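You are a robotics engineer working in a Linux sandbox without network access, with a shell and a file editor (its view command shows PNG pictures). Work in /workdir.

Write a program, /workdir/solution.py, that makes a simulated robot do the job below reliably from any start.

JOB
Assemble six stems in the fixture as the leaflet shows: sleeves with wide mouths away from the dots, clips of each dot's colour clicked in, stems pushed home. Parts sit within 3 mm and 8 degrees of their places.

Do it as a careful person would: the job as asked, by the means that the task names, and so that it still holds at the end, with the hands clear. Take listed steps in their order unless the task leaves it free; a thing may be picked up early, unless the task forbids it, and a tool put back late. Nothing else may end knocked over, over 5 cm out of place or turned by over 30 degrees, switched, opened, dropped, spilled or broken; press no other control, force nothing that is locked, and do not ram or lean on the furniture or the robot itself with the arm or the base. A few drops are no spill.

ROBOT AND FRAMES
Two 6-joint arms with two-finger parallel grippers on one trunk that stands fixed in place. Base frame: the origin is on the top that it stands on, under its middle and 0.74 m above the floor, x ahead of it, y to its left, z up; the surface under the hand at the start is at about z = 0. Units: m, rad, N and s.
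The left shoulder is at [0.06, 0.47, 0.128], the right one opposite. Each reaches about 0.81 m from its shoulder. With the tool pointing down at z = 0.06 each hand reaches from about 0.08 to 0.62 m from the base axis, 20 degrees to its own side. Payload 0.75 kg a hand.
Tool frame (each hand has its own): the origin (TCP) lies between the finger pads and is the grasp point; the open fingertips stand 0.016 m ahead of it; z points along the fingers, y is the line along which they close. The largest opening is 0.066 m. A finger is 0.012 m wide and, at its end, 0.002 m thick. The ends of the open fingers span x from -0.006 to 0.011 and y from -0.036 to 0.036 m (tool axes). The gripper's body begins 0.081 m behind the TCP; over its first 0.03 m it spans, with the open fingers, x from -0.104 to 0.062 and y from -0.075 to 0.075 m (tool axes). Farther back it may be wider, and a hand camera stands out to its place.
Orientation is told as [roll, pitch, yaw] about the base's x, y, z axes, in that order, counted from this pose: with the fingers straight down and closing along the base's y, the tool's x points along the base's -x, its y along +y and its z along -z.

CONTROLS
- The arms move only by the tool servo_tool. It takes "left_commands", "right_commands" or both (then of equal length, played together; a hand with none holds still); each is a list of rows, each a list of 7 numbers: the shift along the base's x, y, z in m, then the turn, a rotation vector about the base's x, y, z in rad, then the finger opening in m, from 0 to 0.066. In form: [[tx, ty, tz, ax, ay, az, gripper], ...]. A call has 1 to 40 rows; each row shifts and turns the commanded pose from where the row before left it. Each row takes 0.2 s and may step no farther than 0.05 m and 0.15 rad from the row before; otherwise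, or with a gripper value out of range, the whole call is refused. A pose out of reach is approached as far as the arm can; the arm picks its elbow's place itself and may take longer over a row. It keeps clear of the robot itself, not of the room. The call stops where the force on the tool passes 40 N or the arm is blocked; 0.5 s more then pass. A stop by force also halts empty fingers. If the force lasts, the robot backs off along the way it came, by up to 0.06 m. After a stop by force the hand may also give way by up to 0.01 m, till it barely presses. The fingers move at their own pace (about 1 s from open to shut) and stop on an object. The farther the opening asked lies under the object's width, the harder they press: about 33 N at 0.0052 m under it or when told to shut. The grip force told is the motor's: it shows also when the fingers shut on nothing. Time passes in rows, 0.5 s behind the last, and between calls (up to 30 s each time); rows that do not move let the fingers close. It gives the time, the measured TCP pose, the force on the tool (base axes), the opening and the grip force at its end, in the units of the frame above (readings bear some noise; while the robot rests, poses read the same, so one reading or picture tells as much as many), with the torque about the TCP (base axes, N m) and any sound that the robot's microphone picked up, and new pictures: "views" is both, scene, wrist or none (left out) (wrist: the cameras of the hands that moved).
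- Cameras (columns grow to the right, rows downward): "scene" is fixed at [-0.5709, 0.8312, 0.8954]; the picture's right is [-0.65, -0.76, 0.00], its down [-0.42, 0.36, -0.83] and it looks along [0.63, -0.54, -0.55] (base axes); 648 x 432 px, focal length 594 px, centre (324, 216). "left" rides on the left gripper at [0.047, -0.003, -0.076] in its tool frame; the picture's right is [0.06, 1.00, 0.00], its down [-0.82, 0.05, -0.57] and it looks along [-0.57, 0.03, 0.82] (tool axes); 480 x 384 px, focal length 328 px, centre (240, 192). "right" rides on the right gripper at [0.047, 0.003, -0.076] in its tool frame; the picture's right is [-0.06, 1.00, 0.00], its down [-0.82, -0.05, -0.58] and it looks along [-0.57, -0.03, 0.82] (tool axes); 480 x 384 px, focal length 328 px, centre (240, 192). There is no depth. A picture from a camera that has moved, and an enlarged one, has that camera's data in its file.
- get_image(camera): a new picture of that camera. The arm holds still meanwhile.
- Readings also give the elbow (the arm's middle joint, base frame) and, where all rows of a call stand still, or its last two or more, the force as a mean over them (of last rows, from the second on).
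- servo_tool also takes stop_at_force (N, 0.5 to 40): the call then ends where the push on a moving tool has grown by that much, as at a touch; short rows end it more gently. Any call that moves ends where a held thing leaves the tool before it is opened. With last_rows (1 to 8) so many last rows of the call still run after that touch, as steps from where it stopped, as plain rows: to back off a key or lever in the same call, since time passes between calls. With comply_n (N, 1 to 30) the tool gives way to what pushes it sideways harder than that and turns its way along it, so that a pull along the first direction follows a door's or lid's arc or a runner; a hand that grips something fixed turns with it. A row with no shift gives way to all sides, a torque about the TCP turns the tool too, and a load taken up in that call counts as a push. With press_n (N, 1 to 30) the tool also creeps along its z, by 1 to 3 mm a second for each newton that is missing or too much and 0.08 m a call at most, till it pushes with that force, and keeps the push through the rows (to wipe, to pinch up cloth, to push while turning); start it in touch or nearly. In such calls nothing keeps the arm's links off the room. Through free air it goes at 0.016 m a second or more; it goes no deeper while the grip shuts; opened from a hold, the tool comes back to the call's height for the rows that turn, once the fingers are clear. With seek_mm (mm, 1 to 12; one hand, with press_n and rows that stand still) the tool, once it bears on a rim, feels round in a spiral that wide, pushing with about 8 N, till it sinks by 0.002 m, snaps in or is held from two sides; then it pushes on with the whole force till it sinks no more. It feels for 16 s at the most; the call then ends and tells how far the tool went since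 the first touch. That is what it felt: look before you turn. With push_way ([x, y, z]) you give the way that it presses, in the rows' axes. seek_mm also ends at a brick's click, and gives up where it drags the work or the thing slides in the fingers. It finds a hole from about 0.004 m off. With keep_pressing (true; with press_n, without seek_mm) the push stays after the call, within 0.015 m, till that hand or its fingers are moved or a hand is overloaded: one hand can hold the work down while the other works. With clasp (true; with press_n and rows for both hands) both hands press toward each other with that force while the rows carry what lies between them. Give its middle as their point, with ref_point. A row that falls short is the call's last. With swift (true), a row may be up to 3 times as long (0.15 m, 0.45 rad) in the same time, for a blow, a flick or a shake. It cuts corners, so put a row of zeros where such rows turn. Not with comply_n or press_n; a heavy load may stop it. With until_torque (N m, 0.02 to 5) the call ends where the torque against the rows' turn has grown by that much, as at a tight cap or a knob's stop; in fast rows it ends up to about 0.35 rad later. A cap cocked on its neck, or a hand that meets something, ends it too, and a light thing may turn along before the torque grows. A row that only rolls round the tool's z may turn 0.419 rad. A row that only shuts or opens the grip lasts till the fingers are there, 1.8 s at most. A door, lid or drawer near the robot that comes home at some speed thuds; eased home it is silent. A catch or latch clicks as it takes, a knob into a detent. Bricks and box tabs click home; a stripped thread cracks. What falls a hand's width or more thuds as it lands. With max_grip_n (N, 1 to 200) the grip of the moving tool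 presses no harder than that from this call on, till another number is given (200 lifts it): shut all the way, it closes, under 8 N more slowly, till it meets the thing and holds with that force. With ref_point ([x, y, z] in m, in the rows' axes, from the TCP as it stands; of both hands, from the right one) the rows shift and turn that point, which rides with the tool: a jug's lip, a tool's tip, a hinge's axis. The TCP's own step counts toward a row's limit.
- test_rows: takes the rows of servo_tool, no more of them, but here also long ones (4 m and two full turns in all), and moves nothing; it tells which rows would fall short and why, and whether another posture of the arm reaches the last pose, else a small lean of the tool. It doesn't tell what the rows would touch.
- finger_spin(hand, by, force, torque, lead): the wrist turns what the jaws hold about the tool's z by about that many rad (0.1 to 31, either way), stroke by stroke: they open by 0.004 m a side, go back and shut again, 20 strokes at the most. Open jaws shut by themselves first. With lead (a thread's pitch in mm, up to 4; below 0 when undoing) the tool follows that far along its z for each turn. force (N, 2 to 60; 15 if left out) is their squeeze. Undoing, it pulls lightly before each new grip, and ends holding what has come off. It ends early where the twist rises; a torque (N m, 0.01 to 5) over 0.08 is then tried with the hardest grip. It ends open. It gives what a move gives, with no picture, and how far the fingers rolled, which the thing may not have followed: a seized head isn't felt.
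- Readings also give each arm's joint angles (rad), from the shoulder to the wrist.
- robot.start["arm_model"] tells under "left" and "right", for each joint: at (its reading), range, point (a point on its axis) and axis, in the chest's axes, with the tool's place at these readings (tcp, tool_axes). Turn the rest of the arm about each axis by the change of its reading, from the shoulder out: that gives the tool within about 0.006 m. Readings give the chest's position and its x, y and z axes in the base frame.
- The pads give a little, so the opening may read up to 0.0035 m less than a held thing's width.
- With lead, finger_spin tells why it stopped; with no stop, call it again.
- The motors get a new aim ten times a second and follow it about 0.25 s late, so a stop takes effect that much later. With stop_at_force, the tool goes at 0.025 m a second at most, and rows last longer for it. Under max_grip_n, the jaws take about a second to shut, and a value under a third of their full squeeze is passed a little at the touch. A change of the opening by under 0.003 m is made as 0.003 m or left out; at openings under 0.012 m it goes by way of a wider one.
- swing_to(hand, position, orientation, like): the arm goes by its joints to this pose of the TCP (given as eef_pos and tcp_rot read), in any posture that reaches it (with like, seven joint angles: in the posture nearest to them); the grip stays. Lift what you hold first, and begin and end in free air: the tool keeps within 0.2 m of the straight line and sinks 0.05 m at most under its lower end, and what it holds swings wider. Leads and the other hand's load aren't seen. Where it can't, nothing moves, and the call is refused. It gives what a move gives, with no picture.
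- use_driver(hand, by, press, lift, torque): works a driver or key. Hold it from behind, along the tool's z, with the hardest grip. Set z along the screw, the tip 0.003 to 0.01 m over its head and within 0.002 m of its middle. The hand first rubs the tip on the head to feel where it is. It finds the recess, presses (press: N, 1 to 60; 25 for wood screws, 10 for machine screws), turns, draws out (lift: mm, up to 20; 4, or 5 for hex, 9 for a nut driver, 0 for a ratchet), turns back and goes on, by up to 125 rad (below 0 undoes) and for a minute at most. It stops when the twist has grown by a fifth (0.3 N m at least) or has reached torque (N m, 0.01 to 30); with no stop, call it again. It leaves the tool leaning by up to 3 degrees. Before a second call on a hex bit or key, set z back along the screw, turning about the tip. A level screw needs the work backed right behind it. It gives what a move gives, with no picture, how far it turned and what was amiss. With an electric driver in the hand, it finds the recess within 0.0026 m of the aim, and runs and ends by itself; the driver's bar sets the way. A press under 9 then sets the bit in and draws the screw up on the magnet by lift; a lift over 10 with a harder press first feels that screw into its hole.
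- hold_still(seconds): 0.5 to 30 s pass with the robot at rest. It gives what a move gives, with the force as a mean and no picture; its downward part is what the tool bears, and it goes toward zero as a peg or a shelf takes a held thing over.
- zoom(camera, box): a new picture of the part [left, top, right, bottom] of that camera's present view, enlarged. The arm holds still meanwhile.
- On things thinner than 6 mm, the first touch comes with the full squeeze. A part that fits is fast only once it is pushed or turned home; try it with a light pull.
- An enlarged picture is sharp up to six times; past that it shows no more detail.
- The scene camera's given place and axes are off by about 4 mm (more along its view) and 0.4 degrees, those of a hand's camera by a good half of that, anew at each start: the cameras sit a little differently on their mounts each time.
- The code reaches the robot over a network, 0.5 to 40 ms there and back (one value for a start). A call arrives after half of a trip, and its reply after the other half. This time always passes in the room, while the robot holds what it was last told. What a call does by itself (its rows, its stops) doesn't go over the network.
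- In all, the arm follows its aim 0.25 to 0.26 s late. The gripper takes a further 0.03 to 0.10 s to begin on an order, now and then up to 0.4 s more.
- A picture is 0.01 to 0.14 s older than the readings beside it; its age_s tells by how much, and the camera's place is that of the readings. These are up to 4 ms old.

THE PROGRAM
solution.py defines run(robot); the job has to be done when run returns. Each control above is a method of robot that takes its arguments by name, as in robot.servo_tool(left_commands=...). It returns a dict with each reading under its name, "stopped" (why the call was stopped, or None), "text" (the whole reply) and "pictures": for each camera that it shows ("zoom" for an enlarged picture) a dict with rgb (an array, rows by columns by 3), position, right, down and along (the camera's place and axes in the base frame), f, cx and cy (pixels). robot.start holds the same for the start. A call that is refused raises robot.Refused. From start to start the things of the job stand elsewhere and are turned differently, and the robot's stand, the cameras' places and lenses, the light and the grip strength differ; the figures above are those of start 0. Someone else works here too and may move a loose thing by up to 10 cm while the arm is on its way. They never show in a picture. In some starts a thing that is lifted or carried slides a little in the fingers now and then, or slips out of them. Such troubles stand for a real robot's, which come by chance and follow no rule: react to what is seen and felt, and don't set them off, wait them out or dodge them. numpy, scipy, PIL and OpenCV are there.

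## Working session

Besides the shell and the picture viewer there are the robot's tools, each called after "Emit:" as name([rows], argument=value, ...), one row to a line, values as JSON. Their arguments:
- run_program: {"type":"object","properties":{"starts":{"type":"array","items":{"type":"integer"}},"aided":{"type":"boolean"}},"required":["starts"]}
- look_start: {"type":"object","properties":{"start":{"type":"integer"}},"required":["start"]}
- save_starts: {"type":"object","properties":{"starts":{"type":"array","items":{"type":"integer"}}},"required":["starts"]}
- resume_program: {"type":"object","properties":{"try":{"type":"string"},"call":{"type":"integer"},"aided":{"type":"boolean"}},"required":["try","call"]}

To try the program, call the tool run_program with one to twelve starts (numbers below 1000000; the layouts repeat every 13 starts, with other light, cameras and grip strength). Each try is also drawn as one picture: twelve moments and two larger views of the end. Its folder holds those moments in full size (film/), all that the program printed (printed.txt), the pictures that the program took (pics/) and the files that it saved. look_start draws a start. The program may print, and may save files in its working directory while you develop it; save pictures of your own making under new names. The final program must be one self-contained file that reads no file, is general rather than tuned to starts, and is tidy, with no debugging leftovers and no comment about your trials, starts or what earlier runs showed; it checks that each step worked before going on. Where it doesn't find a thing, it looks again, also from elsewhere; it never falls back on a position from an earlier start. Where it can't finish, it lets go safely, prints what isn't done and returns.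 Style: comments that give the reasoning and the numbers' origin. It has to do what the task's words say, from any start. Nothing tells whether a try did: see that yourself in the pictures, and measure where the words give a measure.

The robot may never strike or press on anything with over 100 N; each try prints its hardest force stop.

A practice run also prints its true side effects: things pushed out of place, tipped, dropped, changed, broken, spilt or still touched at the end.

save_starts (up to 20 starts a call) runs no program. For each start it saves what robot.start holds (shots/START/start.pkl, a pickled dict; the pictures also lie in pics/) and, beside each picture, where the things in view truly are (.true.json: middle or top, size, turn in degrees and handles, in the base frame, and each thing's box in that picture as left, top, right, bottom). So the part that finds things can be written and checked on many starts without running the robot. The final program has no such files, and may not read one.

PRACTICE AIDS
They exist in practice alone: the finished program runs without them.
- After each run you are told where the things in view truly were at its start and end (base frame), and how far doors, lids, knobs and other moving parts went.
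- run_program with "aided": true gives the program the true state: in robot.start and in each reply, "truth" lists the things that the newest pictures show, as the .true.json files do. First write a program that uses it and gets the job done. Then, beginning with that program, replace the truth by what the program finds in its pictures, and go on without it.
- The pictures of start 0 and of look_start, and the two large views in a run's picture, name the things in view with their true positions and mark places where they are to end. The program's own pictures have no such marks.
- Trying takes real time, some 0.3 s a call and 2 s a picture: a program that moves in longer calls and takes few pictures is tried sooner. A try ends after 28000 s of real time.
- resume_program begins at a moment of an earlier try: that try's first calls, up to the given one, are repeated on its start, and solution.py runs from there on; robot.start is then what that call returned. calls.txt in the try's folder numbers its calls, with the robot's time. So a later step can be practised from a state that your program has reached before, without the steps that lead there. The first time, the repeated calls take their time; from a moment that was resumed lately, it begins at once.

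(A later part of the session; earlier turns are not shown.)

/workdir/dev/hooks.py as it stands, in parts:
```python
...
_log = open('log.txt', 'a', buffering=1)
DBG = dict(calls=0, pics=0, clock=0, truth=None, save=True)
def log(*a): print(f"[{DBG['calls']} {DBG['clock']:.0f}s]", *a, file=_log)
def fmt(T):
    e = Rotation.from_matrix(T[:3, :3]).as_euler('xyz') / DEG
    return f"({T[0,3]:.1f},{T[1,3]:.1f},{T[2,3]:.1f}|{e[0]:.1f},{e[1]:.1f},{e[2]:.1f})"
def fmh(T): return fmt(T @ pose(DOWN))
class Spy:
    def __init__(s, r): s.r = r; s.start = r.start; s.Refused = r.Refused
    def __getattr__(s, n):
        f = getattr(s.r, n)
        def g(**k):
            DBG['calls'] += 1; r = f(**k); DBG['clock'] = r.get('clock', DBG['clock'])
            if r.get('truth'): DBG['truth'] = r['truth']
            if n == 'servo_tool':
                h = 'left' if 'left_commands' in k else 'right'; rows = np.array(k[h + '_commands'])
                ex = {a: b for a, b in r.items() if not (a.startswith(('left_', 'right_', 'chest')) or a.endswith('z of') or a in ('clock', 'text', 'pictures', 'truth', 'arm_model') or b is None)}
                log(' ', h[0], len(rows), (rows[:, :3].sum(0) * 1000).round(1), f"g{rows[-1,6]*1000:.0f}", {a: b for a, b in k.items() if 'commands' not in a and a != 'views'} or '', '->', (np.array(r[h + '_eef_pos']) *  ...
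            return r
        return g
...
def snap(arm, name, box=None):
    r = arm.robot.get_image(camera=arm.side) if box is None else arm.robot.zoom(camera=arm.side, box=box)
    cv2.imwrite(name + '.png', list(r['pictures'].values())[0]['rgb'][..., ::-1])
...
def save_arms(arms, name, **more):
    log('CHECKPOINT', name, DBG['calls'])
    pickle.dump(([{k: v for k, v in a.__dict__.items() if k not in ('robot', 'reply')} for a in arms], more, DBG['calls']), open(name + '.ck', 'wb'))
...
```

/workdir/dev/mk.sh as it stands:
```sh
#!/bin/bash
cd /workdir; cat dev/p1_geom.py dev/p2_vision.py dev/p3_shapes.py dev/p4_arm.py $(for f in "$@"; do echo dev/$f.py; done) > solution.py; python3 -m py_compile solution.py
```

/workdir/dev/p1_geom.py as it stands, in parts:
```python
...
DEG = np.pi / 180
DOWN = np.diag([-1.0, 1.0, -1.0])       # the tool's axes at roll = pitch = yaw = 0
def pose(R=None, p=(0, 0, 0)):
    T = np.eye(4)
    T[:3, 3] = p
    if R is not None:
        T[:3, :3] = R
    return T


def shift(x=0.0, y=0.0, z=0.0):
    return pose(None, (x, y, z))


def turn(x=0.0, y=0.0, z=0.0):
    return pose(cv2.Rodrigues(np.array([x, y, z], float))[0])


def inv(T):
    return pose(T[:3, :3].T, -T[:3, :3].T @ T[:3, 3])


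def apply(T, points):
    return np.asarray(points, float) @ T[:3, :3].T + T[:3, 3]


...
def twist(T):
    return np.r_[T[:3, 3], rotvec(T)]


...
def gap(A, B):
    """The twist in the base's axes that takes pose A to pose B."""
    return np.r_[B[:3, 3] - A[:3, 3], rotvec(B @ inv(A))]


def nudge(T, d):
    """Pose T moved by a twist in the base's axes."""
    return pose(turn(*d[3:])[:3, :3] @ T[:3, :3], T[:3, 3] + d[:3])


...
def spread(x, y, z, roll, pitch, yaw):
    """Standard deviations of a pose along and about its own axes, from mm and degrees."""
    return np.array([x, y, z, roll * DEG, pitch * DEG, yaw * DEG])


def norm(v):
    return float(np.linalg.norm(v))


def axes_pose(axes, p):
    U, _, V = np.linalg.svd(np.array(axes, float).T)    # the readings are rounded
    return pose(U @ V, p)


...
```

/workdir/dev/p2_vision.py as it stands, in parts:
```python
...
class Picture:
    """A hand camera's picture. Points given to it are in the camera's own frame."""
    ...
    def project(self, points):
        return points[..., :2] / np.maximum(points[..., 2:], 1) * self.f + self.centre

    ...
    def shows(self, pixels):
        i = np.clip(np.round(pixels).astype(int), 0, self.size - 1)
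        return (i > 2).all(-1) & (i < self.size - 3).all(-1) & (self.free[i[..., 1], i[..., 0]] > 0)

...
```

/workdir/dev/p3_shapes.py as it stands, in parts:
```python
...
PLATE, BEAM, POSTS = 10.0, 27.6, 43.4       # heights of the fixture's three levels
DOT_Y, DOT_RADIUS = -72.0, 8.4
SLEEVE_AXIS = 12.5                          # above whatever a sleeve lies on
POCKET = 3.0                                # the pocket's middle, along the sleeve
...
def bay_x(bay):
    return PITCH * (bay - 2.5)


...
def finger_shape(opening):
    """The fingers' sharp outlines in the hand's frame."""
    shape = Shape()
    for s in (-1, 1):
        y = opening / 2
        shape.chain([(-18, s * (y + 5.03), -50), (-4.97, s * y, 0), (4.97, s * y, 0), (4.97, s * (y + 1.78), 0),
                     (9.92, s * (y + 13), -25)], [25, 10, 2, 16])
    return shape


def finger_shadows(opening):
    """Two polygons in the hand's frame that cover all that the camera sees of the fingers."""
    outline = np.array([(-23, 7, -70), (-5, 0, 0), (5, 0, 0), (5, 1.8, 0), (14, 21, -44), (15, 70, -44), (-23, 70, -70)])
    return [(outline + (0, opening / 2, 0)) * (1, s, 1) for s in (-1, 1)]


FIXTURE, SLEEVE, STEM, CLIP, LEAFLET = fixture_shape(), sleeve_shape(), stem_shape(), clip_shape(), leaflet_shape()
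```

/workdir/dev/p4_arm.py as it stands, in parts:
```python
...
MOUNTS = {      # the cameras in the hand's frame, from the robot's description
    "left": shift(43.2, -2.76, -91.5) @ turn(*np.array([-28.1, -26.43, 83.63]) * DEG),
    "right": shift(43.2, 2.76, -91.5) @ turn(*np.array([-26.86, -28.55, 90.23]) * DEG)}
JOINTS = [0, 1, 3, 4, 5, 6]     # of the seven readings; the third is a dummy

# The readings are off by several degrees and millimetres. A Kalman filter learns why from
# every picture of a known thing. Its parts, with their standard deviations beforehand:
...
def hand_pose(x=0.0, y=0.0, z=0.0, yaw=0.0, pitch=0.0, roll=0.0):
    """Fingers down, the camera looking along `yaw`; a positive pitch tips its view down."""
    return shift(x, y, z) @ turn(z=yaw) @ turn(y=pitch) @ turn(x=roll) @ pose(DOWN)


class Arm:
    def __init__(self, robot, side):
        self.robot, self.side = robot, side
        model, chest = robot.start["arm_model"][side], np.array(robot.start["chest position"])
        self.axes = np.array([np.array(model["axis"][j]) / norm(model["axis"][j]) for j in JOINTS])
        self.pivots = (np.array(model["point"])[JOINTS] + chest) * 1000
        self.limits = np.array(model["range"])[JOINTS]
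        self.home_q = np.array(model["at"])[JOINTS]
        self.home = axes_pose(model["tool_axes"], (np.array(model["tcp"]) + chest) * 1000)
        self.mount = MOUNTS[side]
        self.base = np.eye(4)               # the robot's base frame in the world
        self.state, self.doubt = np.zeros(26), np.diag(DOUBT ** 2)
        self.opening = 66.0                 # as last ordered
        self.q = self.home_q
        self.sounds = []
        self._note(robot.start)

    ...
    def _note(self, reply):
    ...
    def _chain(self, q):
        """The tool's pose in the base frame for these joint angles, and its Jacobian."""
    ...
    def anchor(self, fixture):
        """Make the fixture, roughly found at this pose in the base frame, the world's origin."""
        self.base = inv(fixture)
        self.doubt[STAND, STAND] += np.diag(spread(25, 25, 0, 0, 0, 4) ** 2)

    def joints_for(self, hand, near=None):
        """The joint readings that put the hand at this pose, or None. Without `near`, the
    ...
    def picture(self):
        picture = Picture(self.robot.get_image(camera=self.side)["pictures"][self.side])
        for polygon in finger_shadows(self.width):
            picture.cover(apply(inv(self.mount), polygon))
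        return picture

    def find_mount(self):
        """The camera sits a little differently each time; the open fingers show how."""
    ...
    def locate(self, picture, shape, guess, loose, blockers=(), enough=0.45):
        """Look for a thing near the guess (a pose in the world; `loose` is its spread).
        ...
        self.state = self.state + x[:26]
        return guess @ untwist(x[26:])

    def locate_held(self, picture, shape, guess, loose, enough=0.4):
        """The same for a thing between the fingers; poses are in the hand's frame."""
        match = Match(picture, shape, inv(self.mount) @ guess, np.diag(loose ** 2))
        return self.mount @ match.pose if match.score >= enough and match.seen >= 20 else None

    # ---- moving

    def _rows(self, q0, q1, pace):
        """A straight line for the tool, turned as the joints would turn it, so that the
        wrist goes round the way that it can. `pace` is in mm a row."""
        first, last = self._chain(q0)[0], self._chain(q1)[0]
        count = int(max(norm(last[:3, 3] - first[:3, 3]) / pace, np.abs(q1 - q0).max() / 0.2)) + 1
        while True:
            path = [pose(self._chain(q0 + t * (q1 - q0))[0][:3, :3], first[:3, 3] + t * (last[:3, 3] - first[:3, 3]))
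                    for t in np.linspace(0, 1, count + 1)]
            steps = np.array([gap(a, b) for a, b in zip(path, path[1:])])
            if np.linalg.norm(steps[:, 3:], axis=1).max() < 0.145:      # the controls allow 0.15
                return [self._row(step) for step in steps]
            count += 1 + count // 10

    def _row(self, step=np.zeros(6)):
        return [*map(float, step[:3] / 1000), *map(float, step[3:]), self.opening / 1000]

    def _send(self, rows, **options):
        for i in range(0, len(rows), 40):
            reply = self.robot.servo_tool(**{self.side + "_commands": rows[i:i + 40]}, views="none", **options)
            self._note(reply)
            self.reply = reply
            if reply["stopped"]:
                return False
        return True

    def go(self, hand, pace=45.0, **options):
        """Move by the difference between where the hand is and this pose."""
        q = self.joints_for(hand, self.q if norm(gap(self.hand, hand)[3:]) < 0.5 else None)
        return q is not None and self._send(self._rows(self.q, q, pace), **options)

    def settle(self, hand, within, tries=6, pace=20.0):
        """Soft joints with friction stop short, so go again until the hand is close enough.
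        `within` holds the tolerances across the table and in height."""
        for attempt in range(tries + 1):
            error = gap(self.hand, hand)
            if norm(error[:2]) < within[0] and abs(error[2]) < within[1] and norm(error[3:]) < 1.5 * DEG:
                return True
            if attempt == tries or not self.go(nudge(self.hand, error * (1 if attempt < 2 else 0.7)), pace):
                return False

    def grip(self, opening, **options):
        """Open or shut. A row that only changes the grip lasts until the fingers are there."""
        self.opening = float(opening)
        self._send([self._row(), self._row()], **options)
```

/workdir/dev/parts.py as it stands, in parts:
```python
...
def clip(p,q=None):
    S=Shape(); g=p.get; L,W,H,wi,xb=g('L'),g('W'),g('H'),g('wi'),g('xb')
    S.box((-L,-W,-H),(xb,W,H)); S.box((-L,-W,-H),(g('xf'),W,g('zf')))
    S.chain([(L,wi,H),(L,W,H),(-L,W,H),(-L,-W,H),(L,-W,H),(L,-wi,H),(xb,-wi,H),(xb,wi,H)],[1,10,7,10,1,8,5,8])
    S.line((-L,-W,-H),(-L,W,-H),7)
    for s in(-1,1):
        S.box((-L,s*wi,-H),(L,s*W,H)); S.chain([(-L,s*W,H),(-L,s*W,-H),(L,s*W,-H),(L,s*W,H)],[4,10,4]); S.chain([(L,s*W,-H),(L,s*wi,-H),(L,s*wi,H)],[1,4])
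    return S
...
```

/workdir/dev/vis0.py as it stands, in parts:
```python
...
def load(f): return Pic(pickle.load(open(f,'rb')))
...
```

```bash
cd /workdir; sed -i 's/shape.chain(\[(-18, s \* (y + 5.03), -50)/shape.chain([(-22.97, s * (y + 5.03), -50)/; s/outline = np.array(\[(-23, 7, -70)/outline = np.array([(-30, 7, -70)/; s/(15, 70, -44), (-23, 70, -70)/(15, 70, -44), (-30, 70, -70)/' dev/p3_shapes.py
python3 - <<'EOF'
s=open('/workdir/dev/hooks.py').read()
s=s.replace("            if n == 'servo_tool':\n","            if n == 'servo_tool':\n                pickle.dump((DBG['calls'], k, {a: b for a, b in r.items() if a not in ('pictures', 'truth', 'text')}), _raw); _raw.flush()\n")
s=s.replace("DBG = dict","_raw = open('raw.pkl', 'ab')\nDBG = dict")
s=s.replace("class Spy:\n    def __init__(s, r): s.r = r;","class Spy:\n    def __init__(s, r): pickle.dump({a: b for a, b in r.start.items() if a != 'pictures'}, open('start.pkl', 'wb')); s.r = r;")
open('/workdir/dev/hooks.py','w').write(s)
EOF
cat > dev/x2.py <<'EOF'
def run(robot):
    robot = Spy(robot); a = Arm(robot, 'right'); rng = np.random.default_rng(0)
    a.go(hand_pose(300, -10, 80, np.pi / 2)); q = a.joints_for(hand_pose(300, -10, 80, np.pi / 2), a.q)
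    def cmd(dq, n=1):
        nonlocal q
        step = gap(a._chain(q)[0], a._chain(q + dq)[0]); q = q + dq
        a._send([a._row(step / n)] * n)
    for j, st in enumerate(np.array([2, 4, 3, 2, 2, 3]) * 1e-3):
        for s in [1] * 8 + [-1] * 14 + [1] * 6:
            cmd(np.eye(6)[j] * st * s)
    for i in range(60):
        cmd(rng.normal(size=6) * 0.012 - 0.15 * (q - a.joints_for(hand_pose(300, -10, 80, np.pi / 2), a.q)))
    print(a.reply['text'])
EOF
dev/mk.sh hooks x2
```

```text
(no output)
```

Emit:
run_program(starts=[7], aided=true)

```text
start 7: the program ran to its end; ended at 169 s after 229 calls; force stops 0; side effects: none; picture: runs/011_start7/film.png
truly, at the start (base frame, m): large grey sleeve middle [0.34, -0.191, 0.013], turned -87.0 degrees; thick orange stem middle [0.214, 0.333, 0.006], turned -96.0 degrees; large grey sleeve middle [0.303, -0.414, 0.013], turned 54.0 degrees; thick orange stem middle [0.147, 0.191, 0.006], turned -97.0 degrees; large grey sleeve middle [0.426, -0.428, 0.013], turned 1.0 degrees; thick orange stem middle [0.291, 0.358, 0.006], turned -86.0 degrees; large grey sleeve middle [-0.004, -0.236, 0.013], turned 74.0 degrees; thick orange stem middle [0.34, 0.399, 0.006], turned -94.0 degrees; large grey sleeve middle [0.432, -0.166, 0.013], turned -64.0 degrees; thick orange stem middle [0.385, 0.297, 0.006], turned -89.0 degrees; large grey sleeve middle [0.473, -0.281, 0.013], turned -168.0 degrees; thick orange stem middle [0.489, 0.413, 0.006], turned -91.0 degrees; red clip middle [0.211, -0.205, 0.02], turned -96.0 degrees; blue clip middle [0.203, -0.281, 0.02], turned -96.0 degrees; green clip middle [0.194, -0.357, 0.02], turned -96.0 degrees; blue clip middle [0.198, -0.319,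 0.02], turned -96.0 degrees
truly, at the end (base frame, m): large grey sleeve middle [0.34, -0.191, 0.013], turned -87.0 degrees; thick orange stem middle [0.214, 0.333, 0.006], turned -96.0 degrees; large grey sleeve middle [0.303, -0.414, 0.013], turned 54.0 degrees; thick orange stem middle [0.147, 0.191, 0.006], turned -97.0 degrees; large grey sleeve middle [0.426, -0.428, 0.013], turned 1.0 degrees; thick orange stem middle [0.291, 0.358, 0.006], turned -86.0 degrees; large grey sleeve middle [-0.004, -0.236, 0.013], turned 74.0 degrees; thick orange stem middle [0.34, 0.399, 0.006], turned -94.0 degrees; thick orange stem middle [0.385, 0.297, 0.006], turned -89.0 degrees; large grey sleeve middle [0.473, -0.281, 0.013], turned -168.0 degrees; thick orange stem middle [0.489, 0.413, 0.006], turned -91.0 degrees; red clip middle [0.211, -0.205, 0.02], turned -96.0 degrees; blue clip middle [0.203, -0.281, 0.02], turned -96.0 degrees; green clip middle [0.194, -0.357, 0.02], turned -96.0 degrees; blue clip middle [0.198, -0.319, 0.02], turned -96.0 degrees; green clip middle [0.19, -0.394, 0.02], turned -96.0 degrees
clock: 169.4
left_eef_pos: [0.3963, 0.4683, 0.2822]
left_tcp_rot: [-0.002, 0.019, -0.002]
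left_force: [0.5, -0.1, -1.2]
left_torque: [-0.01, 0.02, 0.01]
left_gripper_width: 0.0659
left_grasp_force: 0.0
left_joint angles: [0.003, -0.049, 0.0, 1.449, 0.002, 1.763, 0.002]
left_elbow: [0.1049, 0.47, 0.431]
right_eef_pos: [0.2793, 0.0065, 0.0872]
right_tcp_rot: [-0.011, -0.003, 1.632]
right_force: [-0.3, -3.7, -1.7]
right_torque: [0.05, -0.04, 0.05]
right_gripper_width: 0.0659
right_grasp_force: 0.1
right_joint angles: [1.143, 0.639, 0.0, 1.087, -0.007, 1.408, -0.49]
right_elbow: [0.1541, -0.2642, 0.3331]
right joints allow a turn about the tool's z of: [3.491, -2.443]
chest position: [0.0, 0.0001, 0.1278]
chest axes: [[1.0, 0.0, 0.0], [0.0, 1.0, 0.0], [0.0, 0.0, 1.0]]
```

```bash
cd /workdir; cat > dev/raw.py <<'EOF'
import sys,pickle,glob
src=''.join(open(f'/workdir/dev/{p}.py').read() for p in('p1_geom','p2_vision','p3_shapes','p4_arm')); exec(src)
np.set_printoptions(suppress=True,linewidth=220,precision=1)
def loadraw(run):
    d=glob.glob(f'/workdir/runs/{run}_*')[0]; st=pickle.load(open(d+'/start.pkl','rb')); out=[]; f=open(d+'/raw.pkl','rb')
    try:
        while True: out.append(pickle.load(f))
    except EOFError: pass
    return st,out
class Fake:
    def __init__(s,st): s.start=st
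def ik(a,T,q):
    for i in range(6):
        t,J=a._chain(q); q=q+np.linalg.solve(J,gap(t,T))
    return q
def series(run,h):
    st,out=loadraw(run); a=Arm(Fake(st),h); rd=lambda r:pose(Rotation.from_euler('xyz',r[h+'_tcp_rot']).as_matrix()@DOWN,np.array(r[h+'_eef_pos'])*1000)
    C=rd(st); D=[]
    for n,k,r in out:
        if h+'_commands' not in k: continue
        for row in k[h+'_commands']: C=nudge(C,np.r_[np.array(row[:3])*1000,row[3:6]])
        q0=np.array(r[h+'_joint angles'])[JOINTS]; q=ik(a,rd(r),q0); J=a._chain(q)[1]
        tau=J.T@np.r_[np.array(r[h+'_force'])/1000,r[h+'_torque']]
        D.append((n,ik(a,C,q),q,tau,q0))
    return a,[np.array(x) for x in zip(*D)]
if __name__=='__main__':
    a,(n,c,q,tau,q0)=series('011','right')
    W,Hh=320,300; im=np.full((Hh*3,W*6,3),255,np.uint8)
    for j in range(6):
        for row,(s,x,y,sx,sy) in enumerate([(slice(1+28*j-1,1+28*j+28),c[:,j],q[:,j],4000,4000),(slice(0,169),c[:,j]-q[:,j],tau[:,j],7000,None),(slice(169,None),c[:,j]-q[:,j],tau[:,j],7000,None)]):
            x=x[s]-x[s].mean(); y=y[s]-y[s].mean(); sy=sy or 130/np.abs(y).max()
            P=np.c_[W*j+W/2+x*sx,Hh*row+Hh/2-y*sy].astype(int)
            if row==0: cv2.polylines(im,[P],False,(200,200,200))
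            for p in P: cv2.circle(im,tuple(p),2,(0,0,255),-1)
            if row: k=np.polyfit(y,x,1); print(j,row,'kp',round(1/k[0],1),'res mrad',round(np.std(x-np.polyval(k,y))*1000,2),'tau range',tau[s,j].min().round(2),tau[s,j].max().round(2))
    cv2.imwrite('/workdir/tmp/a.png',im)
    print(np.c_[(c-c[0])[28:58,1],(q-q[0])[28:58],tau[28:58,1]/10]*1000)
EOF
python3 dev/raw.py
```

```text
0 1 kp -472.4 res mrad 2.16 tau range -0.94 0.7
0 2 kp -275.0 res mrad 4.04 tau range -0.63 0.63
1 1 kp -535.0 res mrad 5.84 tau range -1.41 2.18
1 2 kp -650.6 res mrad 10.87 tau range -1.68 2.37
2 1 kp -2026.8 res mrad 2.96 tau range -3.42 3.33
2 2 kp -421.0 res mrad 5.48 tau range -3.18 3.54
3 1 kp -390.7 res mrad 2.22 tau range -0.4 0.23
3 2 kp -323.0 res mrad 2.91 tau range -0.29 0.21
4 1 kp -569.3 res mrad 2.99 tau range -2.59 2.2
4 2 kp -1549.6 res mrad 4.3 tau range -2.59 2.47
5 1 kp -46.1 res mrad 2.92 tau range -0.11 0.11
5 2 kp -18.2 res mrad 2.66 tau range -0.12 0.1
[[ -0.   -0.8   6.4  -7.6  -3.7  -0.6  -6.2 -48.6]
 [  4.   -0.4   6.1  -6.7  -3.7  -1.2  -5.9 -33. ]
 [  8.    1.7   5.6  -5.9  -5.5  -2.4  -6.6 -54.7]
 [ 12.    1.5   6.8  -2.9  -5.1  -3.   -6.8  43. ]
 [ 15.9   0.6  12.8  -2.1  -3.9   1.   -5.7  48.8]
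 [ 19.9   1.8  14.1  -3.2  -5.6  -4.6  -4.4 -30.3]
 [ 23.9   0.8  21.2  -2.6  -4.5   0.7  -5.3  23.6]
 [ 27.9   1.5  23.6  -3.2  -4.5  -1.2  -4.7 -35.7]
 [ 31.9   2.   28.8  -2.9  -5.1  -1.4  -5.   48.6]
 [ 27.9   1.3  33.1  -7.2  -2.4   4.6  -4.9  85.3]
 [ 23.9   1.7  34.  -11.3  -1.5   3.8  -4.8  12.8]
 [ 19.9   1.9  33.8 -10.9  -1.4   3.6  -4.6  57.3]
 [ 15.9   1.9  33.1 -10.3  -1.5   5.9  -4.5 163.2]
 [ 12.    2.4  33.  -10.5  -2.3   3.5  -4.  108.2]
 [  8.    2.5  33.8 -14.2  -2.4  10.9  -3.7 217.9]
 [  4.    1.9  32.4 -12.2  -1.4   4.1  -4.6  62.4]
 [  0.    1.9  31.8 -12.1  -0.6   7.2  -4.7 206. ]
 [ -4.    2.1  19.6 -14.2  -3.4   0.9  -4.4 -74.8]
 [ -8.    1.6  18.6 -12.8  -2.1   2.3  -6.   67.8]
 [-12.    2.9  18.4 -13.1  -3.9   8.5  -3.3  95.9]
 [-15.9   2.1  14.  -10.7  -2.    4.8  -4.5 110.6]
 [-19.9   2.4   8.1 -12.6  -2.4   4.5  -5.2  30.5]
 [-23.9   3.    0.7 -10.1  -3.6   0.9  -3.5 -19. ]
 [-19.9   3.    0.8  -9.7  -3.9  -3.2  -3.5 -85.5]
 [-15.9   2.4   0.3  -7.7  -2.2  -3.7  -4.4 -18.1]
 [-12.    2.5  -1.1  -4.8   0.   -0.7  -4.6  41.7]
 [ -8.    2.6  -0.8  -5.5  -1.8  -1.3  -4.2  20.9]
 [ -4.    2.9  -0.3  -6.7  -4.5   0.2  -3.5  33.2]
 [  0.    2.9  -1.1  -4.6  -4.9  -4.6  -3.5  17.9]
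 [ -0.    2.7   0.7  -7.1  -5.4   1.5  -5.5   5.4]]
```

View /workdir/tmp/a.png

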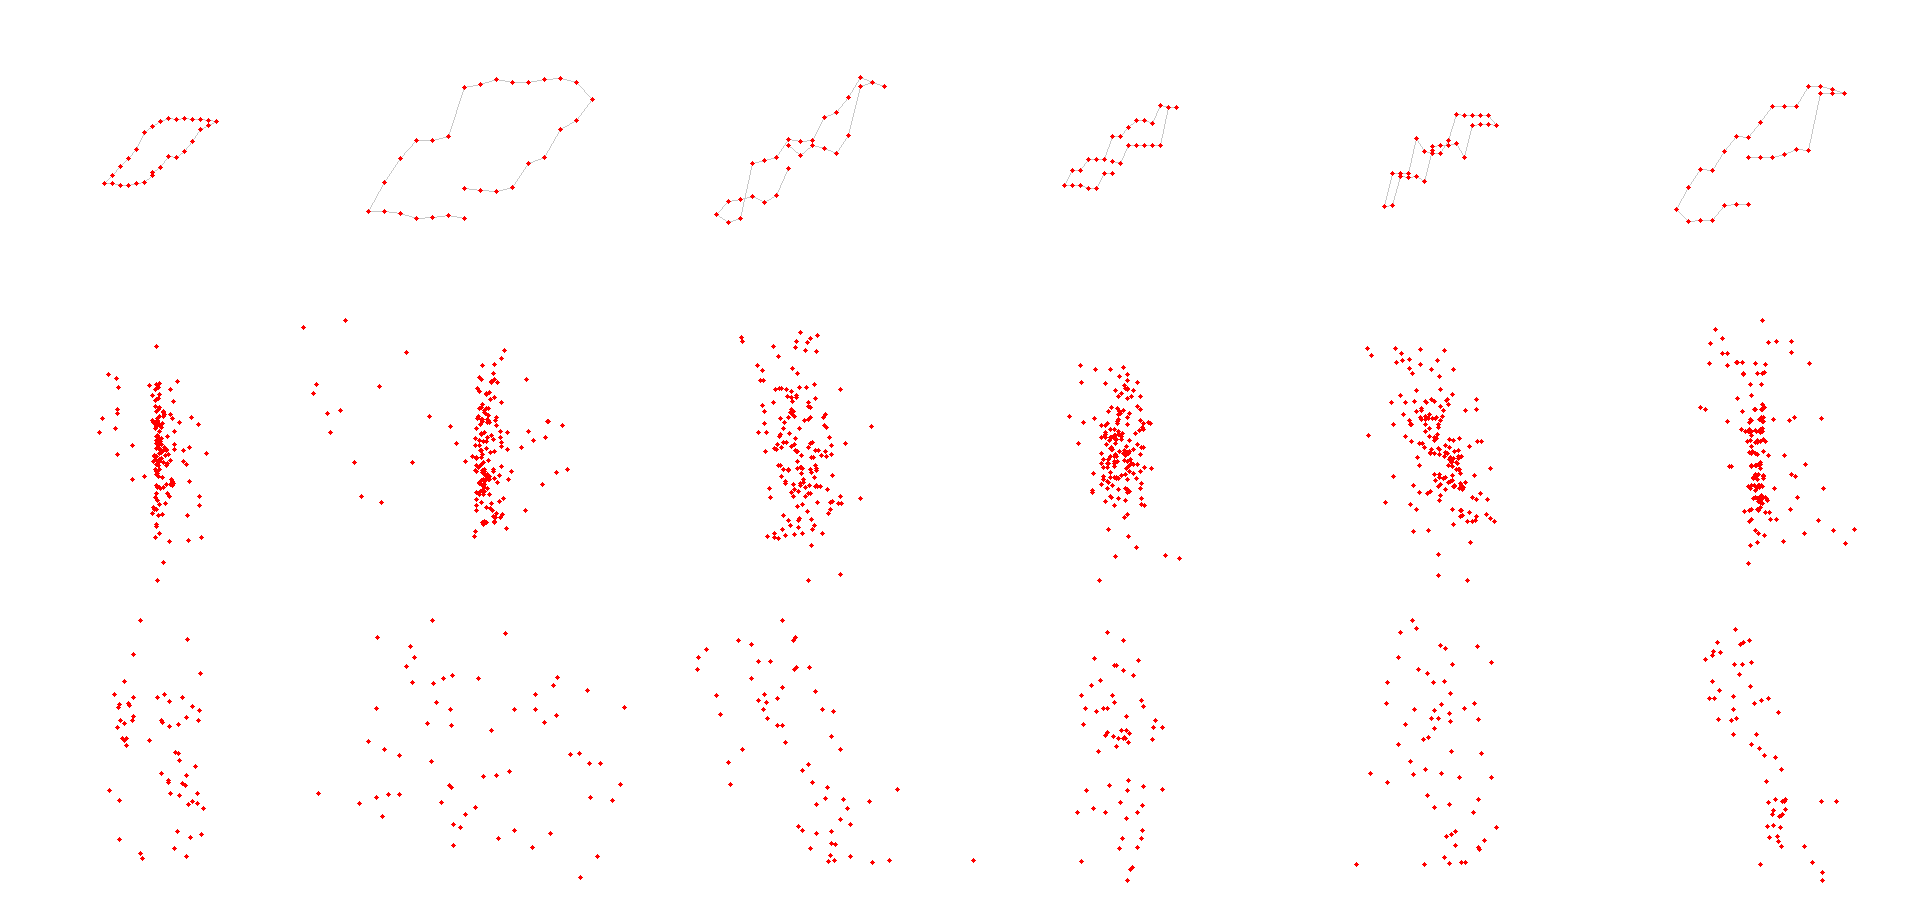

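```bash
cd /workdir; python3 - <<'EOF'
s=open('dev/p4_arm.py').read()
i=s.index("    # ---- moving")
s=s[:i]+'''    # ---- moving

    def _steps(self, q0, q1, pace):
        """A straight line for the tool, turned as the joints would turn it, so that the
        wrist goes round the way that it can. `pace` is in mm a row."""
        first, last = self._chain(q0)[0], self._chain(q1)[0]
        count = int(max(norm(last[:3, 3] - first[:3, 3]) / pace, np.abs(q1 - q0).max() / 0.2)) + 1
        while True:
            path = [pose(self._chain(q0 + t * (q1 - q0))[0][:3, :3], first[:3, 3] + t * (last[:3, 3] - first[:3, 3]))
                    for t in np.linspace(0, 1, count + 1)]
            steps = np.array([gap(a, b) for a, b in zip(path, path[1:])])
            if np.linalg.norm(steps[:, 3:], axis=1).max() < 0.14:       # the controls allow 0.15
                return steps
            count += 1 + count // 10

    def _rows(self, steps):
        return [[*map(float, step[:3] / 1000), *map(float, step[3:]), self.opening / 1000] for step in steps]

    def _send(self, steps, **options):
        rows, before = self._rows(steps), self.q
        ordered = np.linalg.solve(self._chain(before)[1], np.sum(steps, 0))
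        for i in range(0, len(rows), 40):
            self.reply = self.robot.servo_tool(**{self.side + "_commands": rows[i:i + 40]}, views="none", **options)
            self._note(self.reply)
            if self.reply["stopped"]:
                break
        moved = self.q - before
        self.lead = np.where(np.abs(moved) > 0.005, np.sign(moved) * SLACK, np.clip(self.lead + ordered - moved, -SLACK, SLACK))
        return not self.reply["stopped"]

    def go(self, hand, pace=45.0, **options):
        """Move by the difference between where the hand is and this pose. A joint that turns
        back first gets its dead band on top, or the hand would swerve by several mm."""
        q = self.joints_for(hand, self.q if norm(gap(self.hand, hand)[3:]) < 0.5 else None)
        if q is None:
            return False
        steps = self._steps(self.q, q, pace)
        first, last = self._chain(self.q)[1], self._chain(q)[1]
        going, ending = (np.linalg.solve(J, step) * len(steps) for J, step in ((first, steps[0]), (last, steps[-1])))
        early = np.where(np.abs(going) > 0.002, np.sign(going) * SLACK, self.lead)
        late = np.where(np.abs(ending) > 0.02, np.sign(ending) * SLACK, early)
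        steps = np.vstack([first @ (early - self.lead), steps, last @ (late - early)])
        steps = [step for step in steps if step.any()] or [np.zeros(6)]
        done = self._send(steps, **options)
        if done and np.abs(ending).max() > 0.2:
            self.lead = late
        return done

    def trim(self, error):
        """Take out a small level error by the wrist alone, whose dead bands are the least."""
        J = self._chain(self.q)[1][:, 3:]
        wanted = self.base[:3, :3].T @ [error[0], error[1], 0]
        return self._send([J @ np.linalg.solve(J[[0, 1, 5]], [wanted[0], wanted[1], error[5]])])

    def settle(self, hand, within, tries=6, pace=20.0):
        """Soft joints with friction stop short, so go again until the hand is close enough.
        `within` holds the tolerances across the table and in height."""
        for attempt in range(tries + 1):
            error = gap(self.hand, hand)
            upright = abs(error[2]) < within[1] and norm(error[3:]) < 1.5 * DEG
            if upright and norm(error[:2]) < within[0]:
                return True
            if attempt == tries or not (self.trim(error) if upright and norm(error[:2]) < 2.5 else self.go(hand, pace)):
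                return False

    def grip(self, opening, **options):
        """Open or shut. A row that only changes the grip lasts until the fingers are there."""
        self.opening = float(opening)
        self._send(np.zeros((1, 6)), **options)
'''
s=s.replace("        self.sounds = []\n","        self.lead = np.zeros(6)             # how far each joint's aim is ahead of the joint\n")
s=s.replace("# The readings are off by","SLACK = np.array([4, 12, 4, 1.5, 1, 4]) * 1e-3      # rad; most of each joint's dead band by friction\n\n# The readings are off by")
open('dev/p4_arm.py','w').write(s)
EOF
cat > dev/x3.py <<'EOF'
def run(robot):
    robot = Spy(robot); R = Arm(robot, 'right'); L = Arm(robot, 'left')
    for a in (R, L): log('mount', a.find_mount(), twist(inv(MOUNTS[a.side]) @ a.mount))
    F = shift(310, 4, 0)
    for a, s in ((L, -1), (R, 1)):
        a.anchor(F)
        for H in (hand_pose(-30, -s * 160, 200, s * 90 * DEG), hand_pose(-60, -s * 80, 130, s * 30 * DEG), hand_pose(0, -s * 110, 90, s * 90 * DEG, -15 * DEG), hand_pose(-20, 0, 120, -s * 60 * DEG)):
            log('go', a.go(H), fmh(H), fmh(a.hand))
            log(a.locate(a.picture(), FIXTURE, np.eye(4), np.zeros(6)) is not None, fmh(a.hand))
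        log(a.state[:8] / DEG, a.state[8:11], a.state[11:14] / DEG, a.state[14:17], a.state[17:20] / DEG)
        if a is L: a.go(hand_pose(0, -s * 330, 200))
    S = inv(F) @ shift(340, -191, 12.5) @ turn(z=-87 * DEG); a = R
    for z in (110, 50):
        H = S @ hand_pose(2, 0, z - 12.5, np.pi); a.go(H); a.settle(H, (3, 4))
        S = a.locate(a.picture(), SLEEVE, S, spread(5, 5, .3, .5, .2, 3)); log('sleeve', fmt(S), fmh(a.hand))
    a.grip(45)
    H = S @ hand_pose(2, 0, -5, np.pi); a.settle(shift(z=10) @ H, (1.5, 4)); a.settle(H, (1.5, 2)); log(fmh(H), fmh(a.hand))
    a.grip(0); held = inv(a.hand) @ S
    a.go(shift(z=60) @ a.hand); p = a.picture(); h2 = a.locate_held(p, SLEEVE, held, spread(2, 1, 2, 5, 3, 2)); log('held', fmt(pose(DOWN) @ held), fmt(pose(DOWN) @ h2)); held = h2
    seat = shift(bay_x(0), 0, BEAM + SLEEVE_AXIS) @ turn(z=-90 * DEG)
    H = shift(0, -60, 50) @ seat @ inv(held); a.go(H); a.settle(H, (3, 4)); p = a.picture()
    a.locate(p, FIXTURE, np.eye(4), np.zeros(6), [(SLEEVE, a.hand @ held)]); h2 = a.locate_held(p, SLEEVE, held, spread(1, 1, 1, 2, 1, 1)); log('held', fmt(pose(DOWN) @ h2)); held = h2
    H = shift(0, 0, 21) @ seat @ inv(held); a.go(shift(z=10) @ H); a.settle(H, (.6, 3)); log('sleeve', fmt(a.hand @ held))
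    for z in (14, 7, 0, -1):
        a.go(shift(0, 0, z) @ seat @ inv(held), 4); log('sleeve', fmt(a.hand @ held))
    a.grip(40); a.go(shift(0, 0, 35) @ a.hand); a.grip(66); a.go(shift(0, -50, 30) @ a.hand); p = a.picture()
    a.locate(p, FIXTURE, np.eye(4), np.zeros(6), [(SLEEVE, seat)]); S = a.locate(p, SLEEVE, seat, spread(2, 2, 2, 3, 2, 2), [(FIXTURE, np.eye(4))]); log('sleeve', fmt(S))
    save_arms([R, L], 'b', S=S)
    C = inv(F) @ shift(211, -205, 20) @ turn(z=-96 * DEG)
    for z in (70, 25):
        H = C @ hand_pose(0, 0, z, np.pi); a.go(H); a.settle(H, (3, 4))
        C = a.locate(a.picture(), CLIP, C, spread(3, 3, .5, .5, .5, 3)); log('clip', fmt(C), fmh(a.hand))
    a.grip(24)
    H = C @ hand_pose(0, 0, 0, np.pi); a.settle(shift(z=8) @ H, (1.5, 3)); a.settle(H, (1, .8), 10); log(fmh(H), fmh(a.hand))
    C = a.locate(a.picture(), CLIP, C, spread(1, 1, .5, .5, .5, 2)); log('clip', fmt(C), fmh(a.hand))
    a.grip(0); held = inv(a.hand) @ C; snap(a, 'c0', [140, 60, 340, 220])
    a.go(shift(z=50) @ a.hand); p = a.picture(); h2 = a.locate_held(p, CLIP, held, spread(1, .5, .7, 2, 3, 2)); log('held', fmt(pose(DOWN) @ held), fmt(pose(DOWN) @ h2)); held = h2
    snap(a, 'c1', [140, 60, 340, 220])
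    for up in (shift(0, -50, 50), shift(0, -25, 22)):
        H = up @ S @ shift(POCKET, 0, 12.7) @ inv(held); a.go(H); a.settle(H, (2, 3)); p = a.picture()
        a.locate(p, FIXTURE, np.eye(4), np.zeros(6), [(SLEEVE, S), (CLIP, a.hand @ held)]); S = a.locate(p, SLEEVE, S, spread(1, 1, .3, 1, .5, .5), [(FIXTURE, np.eye(4)), (CLIP, a.hand @ held)]); log('sleeve', fmt(S))
    for it in range(2):
        H = S @ shift(POCKET, 0, 20) @ inv(held); a.settle(H, (.5, 2), 8); p = a.picture()
        S = a.locate(p, SLEEVE, S, spread(.5, .5, .3, 1, .5, .5), [(FIXTURE, np.eye(4)), (CLIP, a.hand @ held)]); log('sleeve', fmt(S), 'clip', fmt(inv(S) @ a.hand @ held))
    save_arms([R, L], 'c', S=S, held=held)
    for z in (17, 15, 13, 11, 10):
        a.go(S @ shift(POCKET, 0, z) @ inv(held), 4); log('clip', fmt(inv(S) @ a.hand @ held))
    snap(a, 'c2', [140, 60, 340, 220])
    p = a.picture(); h2 = a.locate_held(p, CLIP, held, spread(1, .5, .7, 2, 3, 2)); log('held', fmt(pose(DOWN) @ h2))
    for f in (5, 10, 15, 20):
        a._send(np.zeros((6, 6)), press_n=f); log('clip', fmt(inv(S) @ a.hand @ held))
    snap(a, 'c3', [140, 60, 340, 220])
    p = a.picture(); h2 = a.locate_held(p, CLIP, held, spread(1, .5, 1.5, 2, 3, 2)); log('held', fmt(pose(DOWN) @ h2))
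    a.grip(24); a.go(shift(0, 0, 25) @ a.hand); a.grip(66); snap(a, 'c4', [140, 60, 340, 220]); p = a.picture()
    S = a.locate(p, SLEEVE, S, spread(1, 1, .3, 1, .5, .5), [(FIXTURE, np.eye(4))]); C = a.locate(p, CLIP, S @ shift(POCKET, 0, 12.7), spread(1, 1, 2, 3, 3, 3)); log('clip', fmt(inv(S) @ C))
    save_arms([R, L], 'd', S=S)
EOF
dev/mk.sh hooks x3
```

```text
(no output)
```

Emit:
run_program(starts=[7], aided=true)

```text
start 7: the program crashed; ended at 42 s after 24 calls; force stops 0; side effects: none; picture: runs/012_start7/film.png
truly, at the start (base frame, m): large grey sleeve middle [0.34, -0.191, 0.013], turned -87.0 degrees; thick orange stem middle [0.214, 0.333, 0.006], turned -96.0 degrees; large grey sleeve middle [0.303, -0.414, 0.013], turned 54.0 degrees; thick orange stem middle [0.147, 0.191, 0.006], turned -97.0 degrees; large grey sleeve middle [0.426, -0.428, 0.013], turned 1.0 degrees; thick orange stem middle [0.291, 0.358, 0.006], turned -86.0 degrees; large grey sleeve middle [-0.004, -0.236, 0.013], turned 74.0 degrees; thick orange stem middle [0.34, 0.399, 0.006], turned -94.0 degrees; large grey sleeve middle [0.432, -0.166, 0.013], turned -64.0 degrees; thick orange stem middle [0.385, 0.297, 0.006], turned -89.0 degrees; large grey sleeve middle [0.473, -0.281, 0.013], turned -168.0 degrees; thick orange stem middle [0.489, 0.413, 0.006], turned -91.0 degrees; red clip middle [0.211, -0.205, 0.02], turned -96.0 degrees; blue clip middle [0.203, -0.281, 0.02], turned -96.0 degrees; green clip middle [0.194, -0.357, 0.02], turned -96.0 degrees; blue clip middle [0.198, -0.319, 0.02], turned -96.0 degrees
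truly, at the end (base frame, m): large grey sleeve middle [0.338, -0.245, 0.013], turned -86.0 degrees; thick orange stem middle [0.214, 0.333, 0.006], turned -96.0 degrees; large grey sleeve middle [0.303, -0.414, 0.013], turned 54.0 degrees; thick orange stem middle [0.147, 0.191, 0.006], turned -97.0 degrees; large grey sleeve middle [0.426, -0.428, 0.013], turned 1.0 degrees; thick orange stem middle [0.291, 0.358, 0.006], turned -86.0 degrees; large grey sleeve middle [-0.004, -0.236, 0.013], turned 74.0 degrees; thick orange stem middle [0.34, 0.399, 0.006], turned -94.0 degrees; large grey sleeve middle [0.432, -0.166, 0.013], turned -64.0 degrees; thick orange stem middle [0.385, 0.297, 0.006], turned -89.0 degrees; large grey sleeve middle [0.473, -0.281, 0.013], turned -168.0 degrees; thick orange stem middle [0.489, 0.413, 0.006], turned -91.0 degrees; red clip middle [0.211, -0.205, 0.02], turned -96.0 degrees; blue clip middle [0.203, -0.281, 0.02], turned -96.0 degrees; green clip middle [0.194, -0.357, 0.02], turned -96.0 degrees; blue clip middle [0.198, -0.319, 0.02], turned -96.0 degrees
Traceback (most recent call last):
  File "solution.py", line 760, in run
    S = a.locate(a.picture(), SLEEVE, S, spread(5, 5, .3, .5, .2, 3)); log('sleeve', fmt(S), fmh(a.hand))
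                                                                                     ~~~^^^
  File "solution.py", line 693, in fmt
    e = Rotation.from_matrix(T[:3, :3]).as_euler('xyz') / DEG
                             ~^^^^^^^^
TypeError: 'NoneType' object is not subscriptable
```

```bash
cd /workdir; sed -n '/^\[2[0-9] /,$p' runs/012_start7/log.txt | cut -c1-250
```

```text
[20 40s]   r 21 [  49.3 -192.4    3. ] g66  -> [ 343.4 -189.   135.1] F [5.7, 6.1, 0.4] w65.9 
[21 41s]   r 2 [-4.4  1.3 -6.4] g66  -> [ 340.5 -190.4  130.3] F [6.4, 6.8, 0.5] w65.9 
[22 41s]    match sleeve pic22 score 0.71 n 268 d [-2.2 -5.2 -1.4  0.2 -0.2  0.7] 0.08s
[22 41s] sleeve (25.0,-192.9,12.4|0.2,-0.1,-86.3) (29.6,-197.5,112.9|0.0,-0.1,93.2)
[23 42s]   r 3 [ -4.1   2.1 -72.6] g66  -> [ 335.1 -186.7   66.9] F [1.1, 0.3, 3.1] w65.9 
[24 42s]    match sleeve pic24 score 0.15 n 261 d [ 3.8 -1.3 -0.5 -0.1 -0.   0.2] 0.11s
```

```bash
cd /workdir; cat > dev/col.py <<'EOF'
from raw import *
import json
np.set_printoptions(precision=2)
def ch(px):
    l=np.log(np.median(np.reshape(px,(-1,3)),0)+10.); return np.array([l[0]-l[1],l[2]-l[1],l.mean()])
for i in range(13):
    s=pickle.load(open(f'shots/{i}/start.pkl','rb')); out=f'{i}'
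    for cam in('right','left','scene'):
        im=s['pictures'][cam]['rgb']; T=json.load(open(f'shots/{i}/pics/000_{cam}.true.json'))['things']
        g=(im[...,1]>im[...,0]*1.12)&(im[...,1]>im[...,2]*1.05); out+=f' |{cam[0]} tab {ch(im[g])}'
        if cam=='scene': 
            d=s['pictures'][cam]; P=Picture(d); C=axes_pose([d['right'],d['down'],d['along']],np.array(d['position'])*1000)
            continue
        for kind in('sleeve','stem'):
            v=[]
            for t in T:
                if kind in t['name']:
                    l,tp,r,b=t['box']; p=im[tp:b,l:r].reshape(-1,3).astype(float); k=(p[:,0]>p[:,1]*1.5) if kind=='stem' else (p[:,1]<p[:,0]*1.12)&(p[:,0]<p[:,1]*1.2)&(p.max(1)>45)
                    v+=list(p[k])
            if len(v)>100: out+=f' {kind[:2]} {ch(v)}'
    print(out)
for f in sorted(glob.glob('runs/012_start7/o/*.pkl')):
    d=pickle.load(open(f,'rb')); m=d['ms'][0]
    if m['name']!='fix': continue
    P=Picture({**d['data'],'rgb':cv2.imdecode(d['png'],1)}); P.free=np.unpackbits(d['free']).reshape(384,480); o=d['arm']['side']
    for b,dy in((0,0),(1,0),(2,0),(1,-15)):
        uv=P.project(apply(m['pose'],[bay_x(b),DOT_Y+dy,PLATE]))
        if P.shows(uv): u,v=uv.round().astype(int); o+=f' {ch(P.rgb[v-2:v+3,u-2:u+3])}'
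    print(o)
im=cv2.imread('runs/003_start7/'+sorted(x.split('/')[-1] for x in glob.glob('runs/003_start7/rack*.png'))[0])[...,::-1]; print(glob.glob('runs/003_start7/rack*.png'))
EOF
python3 dev/col.py
```

```text
Traceback (most recent call last):
  File "/workdir/dev/col.py", line 18, in <module>
    l,tp,r,b=t['box']; p=im[tp:b,l:r].reshape(-1,3).astype(float); k=(p[:,0]>p[:,1]*1.5) if kind=='stem' else (p[:,1]<p[:,0]*1.12)&(p[:,0]<p[:,1]*1.2)&(p.max(1)>45)
             ~^^^^^^^
KeyError: 'box'
```

```bash
cd /workdir; python3 -c "
import json;print(json.load(open('shots/0/pics/000_right.true.json'))['things'][0])"; sed -i "s/l,tp,r,b=t\['box'\]/l,tp,r,b=[max(0,int(x)) for x in next(v for k,v in t.items() if 'box' in k)]/" dev/col.py; python3 dev/col.py
```

```text
{'name': 'large grey sleeve', 'centre': [0.15, -0.043, 0.013], 'size': [0.102, 0.034, 0.025], 'yaw': -97.0, 'tilt': 0, 'foot_top_z': [0.0, 0.025]}Traceback (most recent call last):
  File "/workdir/dev/col.py", line 18, in <module>
    l,tp,r,b=[max(0,int(x)) for x in next(v for k,v in t.items() if 'box' in k)]; p=im[tp:b,l:r].reshape(-1,3).astype(float); k=(p[:,0]>p[:,1]*1.5) if kind=='stem' else (p[:,1]<p[:,0]*1.12)&(p[:,0]<p[:,1]*1.2)&(p.max(1)>45)
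                                     ~~~~^^^^^^^^^^^^^^^^^^^^^^^^^^^^^^^^^^^^^^
StopIteration
```

```bash
cd /workdir; sed -i "s/if kind in t\['name'\]:/if kind in t['name'] and any('box' in k for k in t):/" dev/col.py; python3 dev/col.py;python3 -c "
import json;print(json.load(open('shots/0/pics/000_right.true.json'))['things'][1:4])"
```

```text
0 |r tab [-0.26 -0.14  4.85] sl [-0.08  0.05  4.69] |l tab [-0.23 -0.15  4.76] sl [-0.04  0.04  4.56] |s tab [-0.28 -0.14  4.74]
1 |r tab [-0.14 -0.26  4.87] sl [ 0.04 -0.07  4.62] |l tab [-0.19 -0.22  4.78] st [ 0.6  -0.64  4.6 ] |s tab [-0.2  -0.22  4.71]
2 |r tab [-0.18 -0.23  4.69] sl [ 0.   -0.03  4.49] |l tab [-0.2  -0.22  4.73] st [ 0.59 -0.61  4.59] |s tab [-0.18 -0.18  4.6 ]
3 |r tab [-0.2  -0.22  4.62] sl [-0.01 -0.02  4.45] |l tab [-0.16 -0.24  4.76] st [ 0.64 -0.69  4.53] |s tab [-0.22 -0.18  4.69]
4 |r tab [-0.2  -0.21  4.87] sl [-0.01 -0.02  4.62] |l tab [-0.21 -0.23  4.96] st [ 0.59 -0.71  4.76] |s tab [-0.2  -0.21  4.77]
5 |r tab [-0.15 -0.27  4.52] sl [ 0.02 -0.08  4.36] |l tab [-0.23 -0.21  4.81] st [ 0.59 -0.68  4.56] |s tab [-0.17 -0.26  4.56]
6 |r tab [-0.2  -0.22  4.6 ] sl [-0.02 -0.02  4.43] |l tab [-0.23 -0.22  4.37] st [ 0.63 -0.72  4.13] |s tab [-0.14 -0.25  4.54]
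7 |r tab [-0.19 -0.25  4.71] sl [-0.01 -0.04  4.57] |l tab [-0.2  -0.25  4.57] st [ 0.6  -0.64  4.34] |s tab [-0.19 -0.26  4.5 ]
8 |r tab [-0.16 -0.25  4.73] sl [ 0.02 -0.07  4.54] |l tab [-0.16 -0.24  4.83] st [ 0.63 -0.71  4.58] |s tab [-0.18 -0.25  4.56]
9 |r tab [-0.23 -0.22  4.41] sl [-0.06 -0.03  4.19] |l tab [-0.27 -0.2   4.62] st [ 0.54 -0.66  4.43] |s tab [-0.22 -0.2   4.51]
10 |r tab [-0.25 -0.15  4.89] sl [-0.06  0.05  4.68] |l tab [-0.2  -0.22  4.19] st [ 0.61 -0.66  3.94] |s tab [-0.22 -0.18  4.61]
11 |r tab [-0.19 -0.21  5.01] sl [-0.01 -0.02  4.82] |l tab [-0.25 -0.18  4.73] st [ 0.57 -0.66  4.52] |s tab [-0.23 -0.19  4.64]
12 |r tab [-0.17 -0.22  4.81] sl [ 0.01 -0.02  4.66] |l tab [-0.19 -0.19  4.94] st [ 0.59 -0.69  4.77] |s tab [-0.19 -0.2   4.77]
left
right [-0.21  0.37  4.36] [-0.49 -0.44  4.26] [ 0.02 -0.05  5.32]
right [-0.34  0.41  4.1 ] [-0.52 -0.47  4.13] [ 0.02 -0.08  4.98]
right [ 0.61 -0.07  4.62] [-0.23  0.31  4.33] [-0.44 -0.42  4.14] [ 0.   -0.04  5.52]
right [ 0.02 -0.08  5.36] [-0.34  0.37  4.15] [-0.51 -0.47  4.08]
left [ 0.01 -0.09  4.92] [ 0.01 -0.08  4.9 ] [-0.01 -0.13  4.67] [ 0.02 -0.09  4.59]
left
left [ 0.01 -0.09  4.87] [ 0.01 -0.1   5.01] [ 0.01 -0.1   4.68]
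['runs/003_start7/rack2.png', 'runs/003_start7/rack.png', 'runs/003_start7/rack3.png']
[{'name': 'thick orange stem', 'centre': [0.12, 0.244, 0.006], 'size': [0.216, 0.017, 0.013], 'yaw': -117.0, 'tilt': 1, 'foot_top_z': [-0.002, 0.013]}, {'name': 'large grey sleeve', 'centre': [0.324, -0.347, 0.013], 'size': [0.102, 0.034, 0.025], 'yaw': 94.0, 'tilt': 0, 'foot_top_z': [0.0, 0.025], 'box': [176, 81, 263, 116]}, {'name': 'thick orange stem', 'centre': [0.29, 0.396, 0.006], 'size': [0.216, 0.017, 0.013], 'yaw': -93.0, 'tilt': 1, 'foot_top_z': [-0.002, 0.013]}]
```

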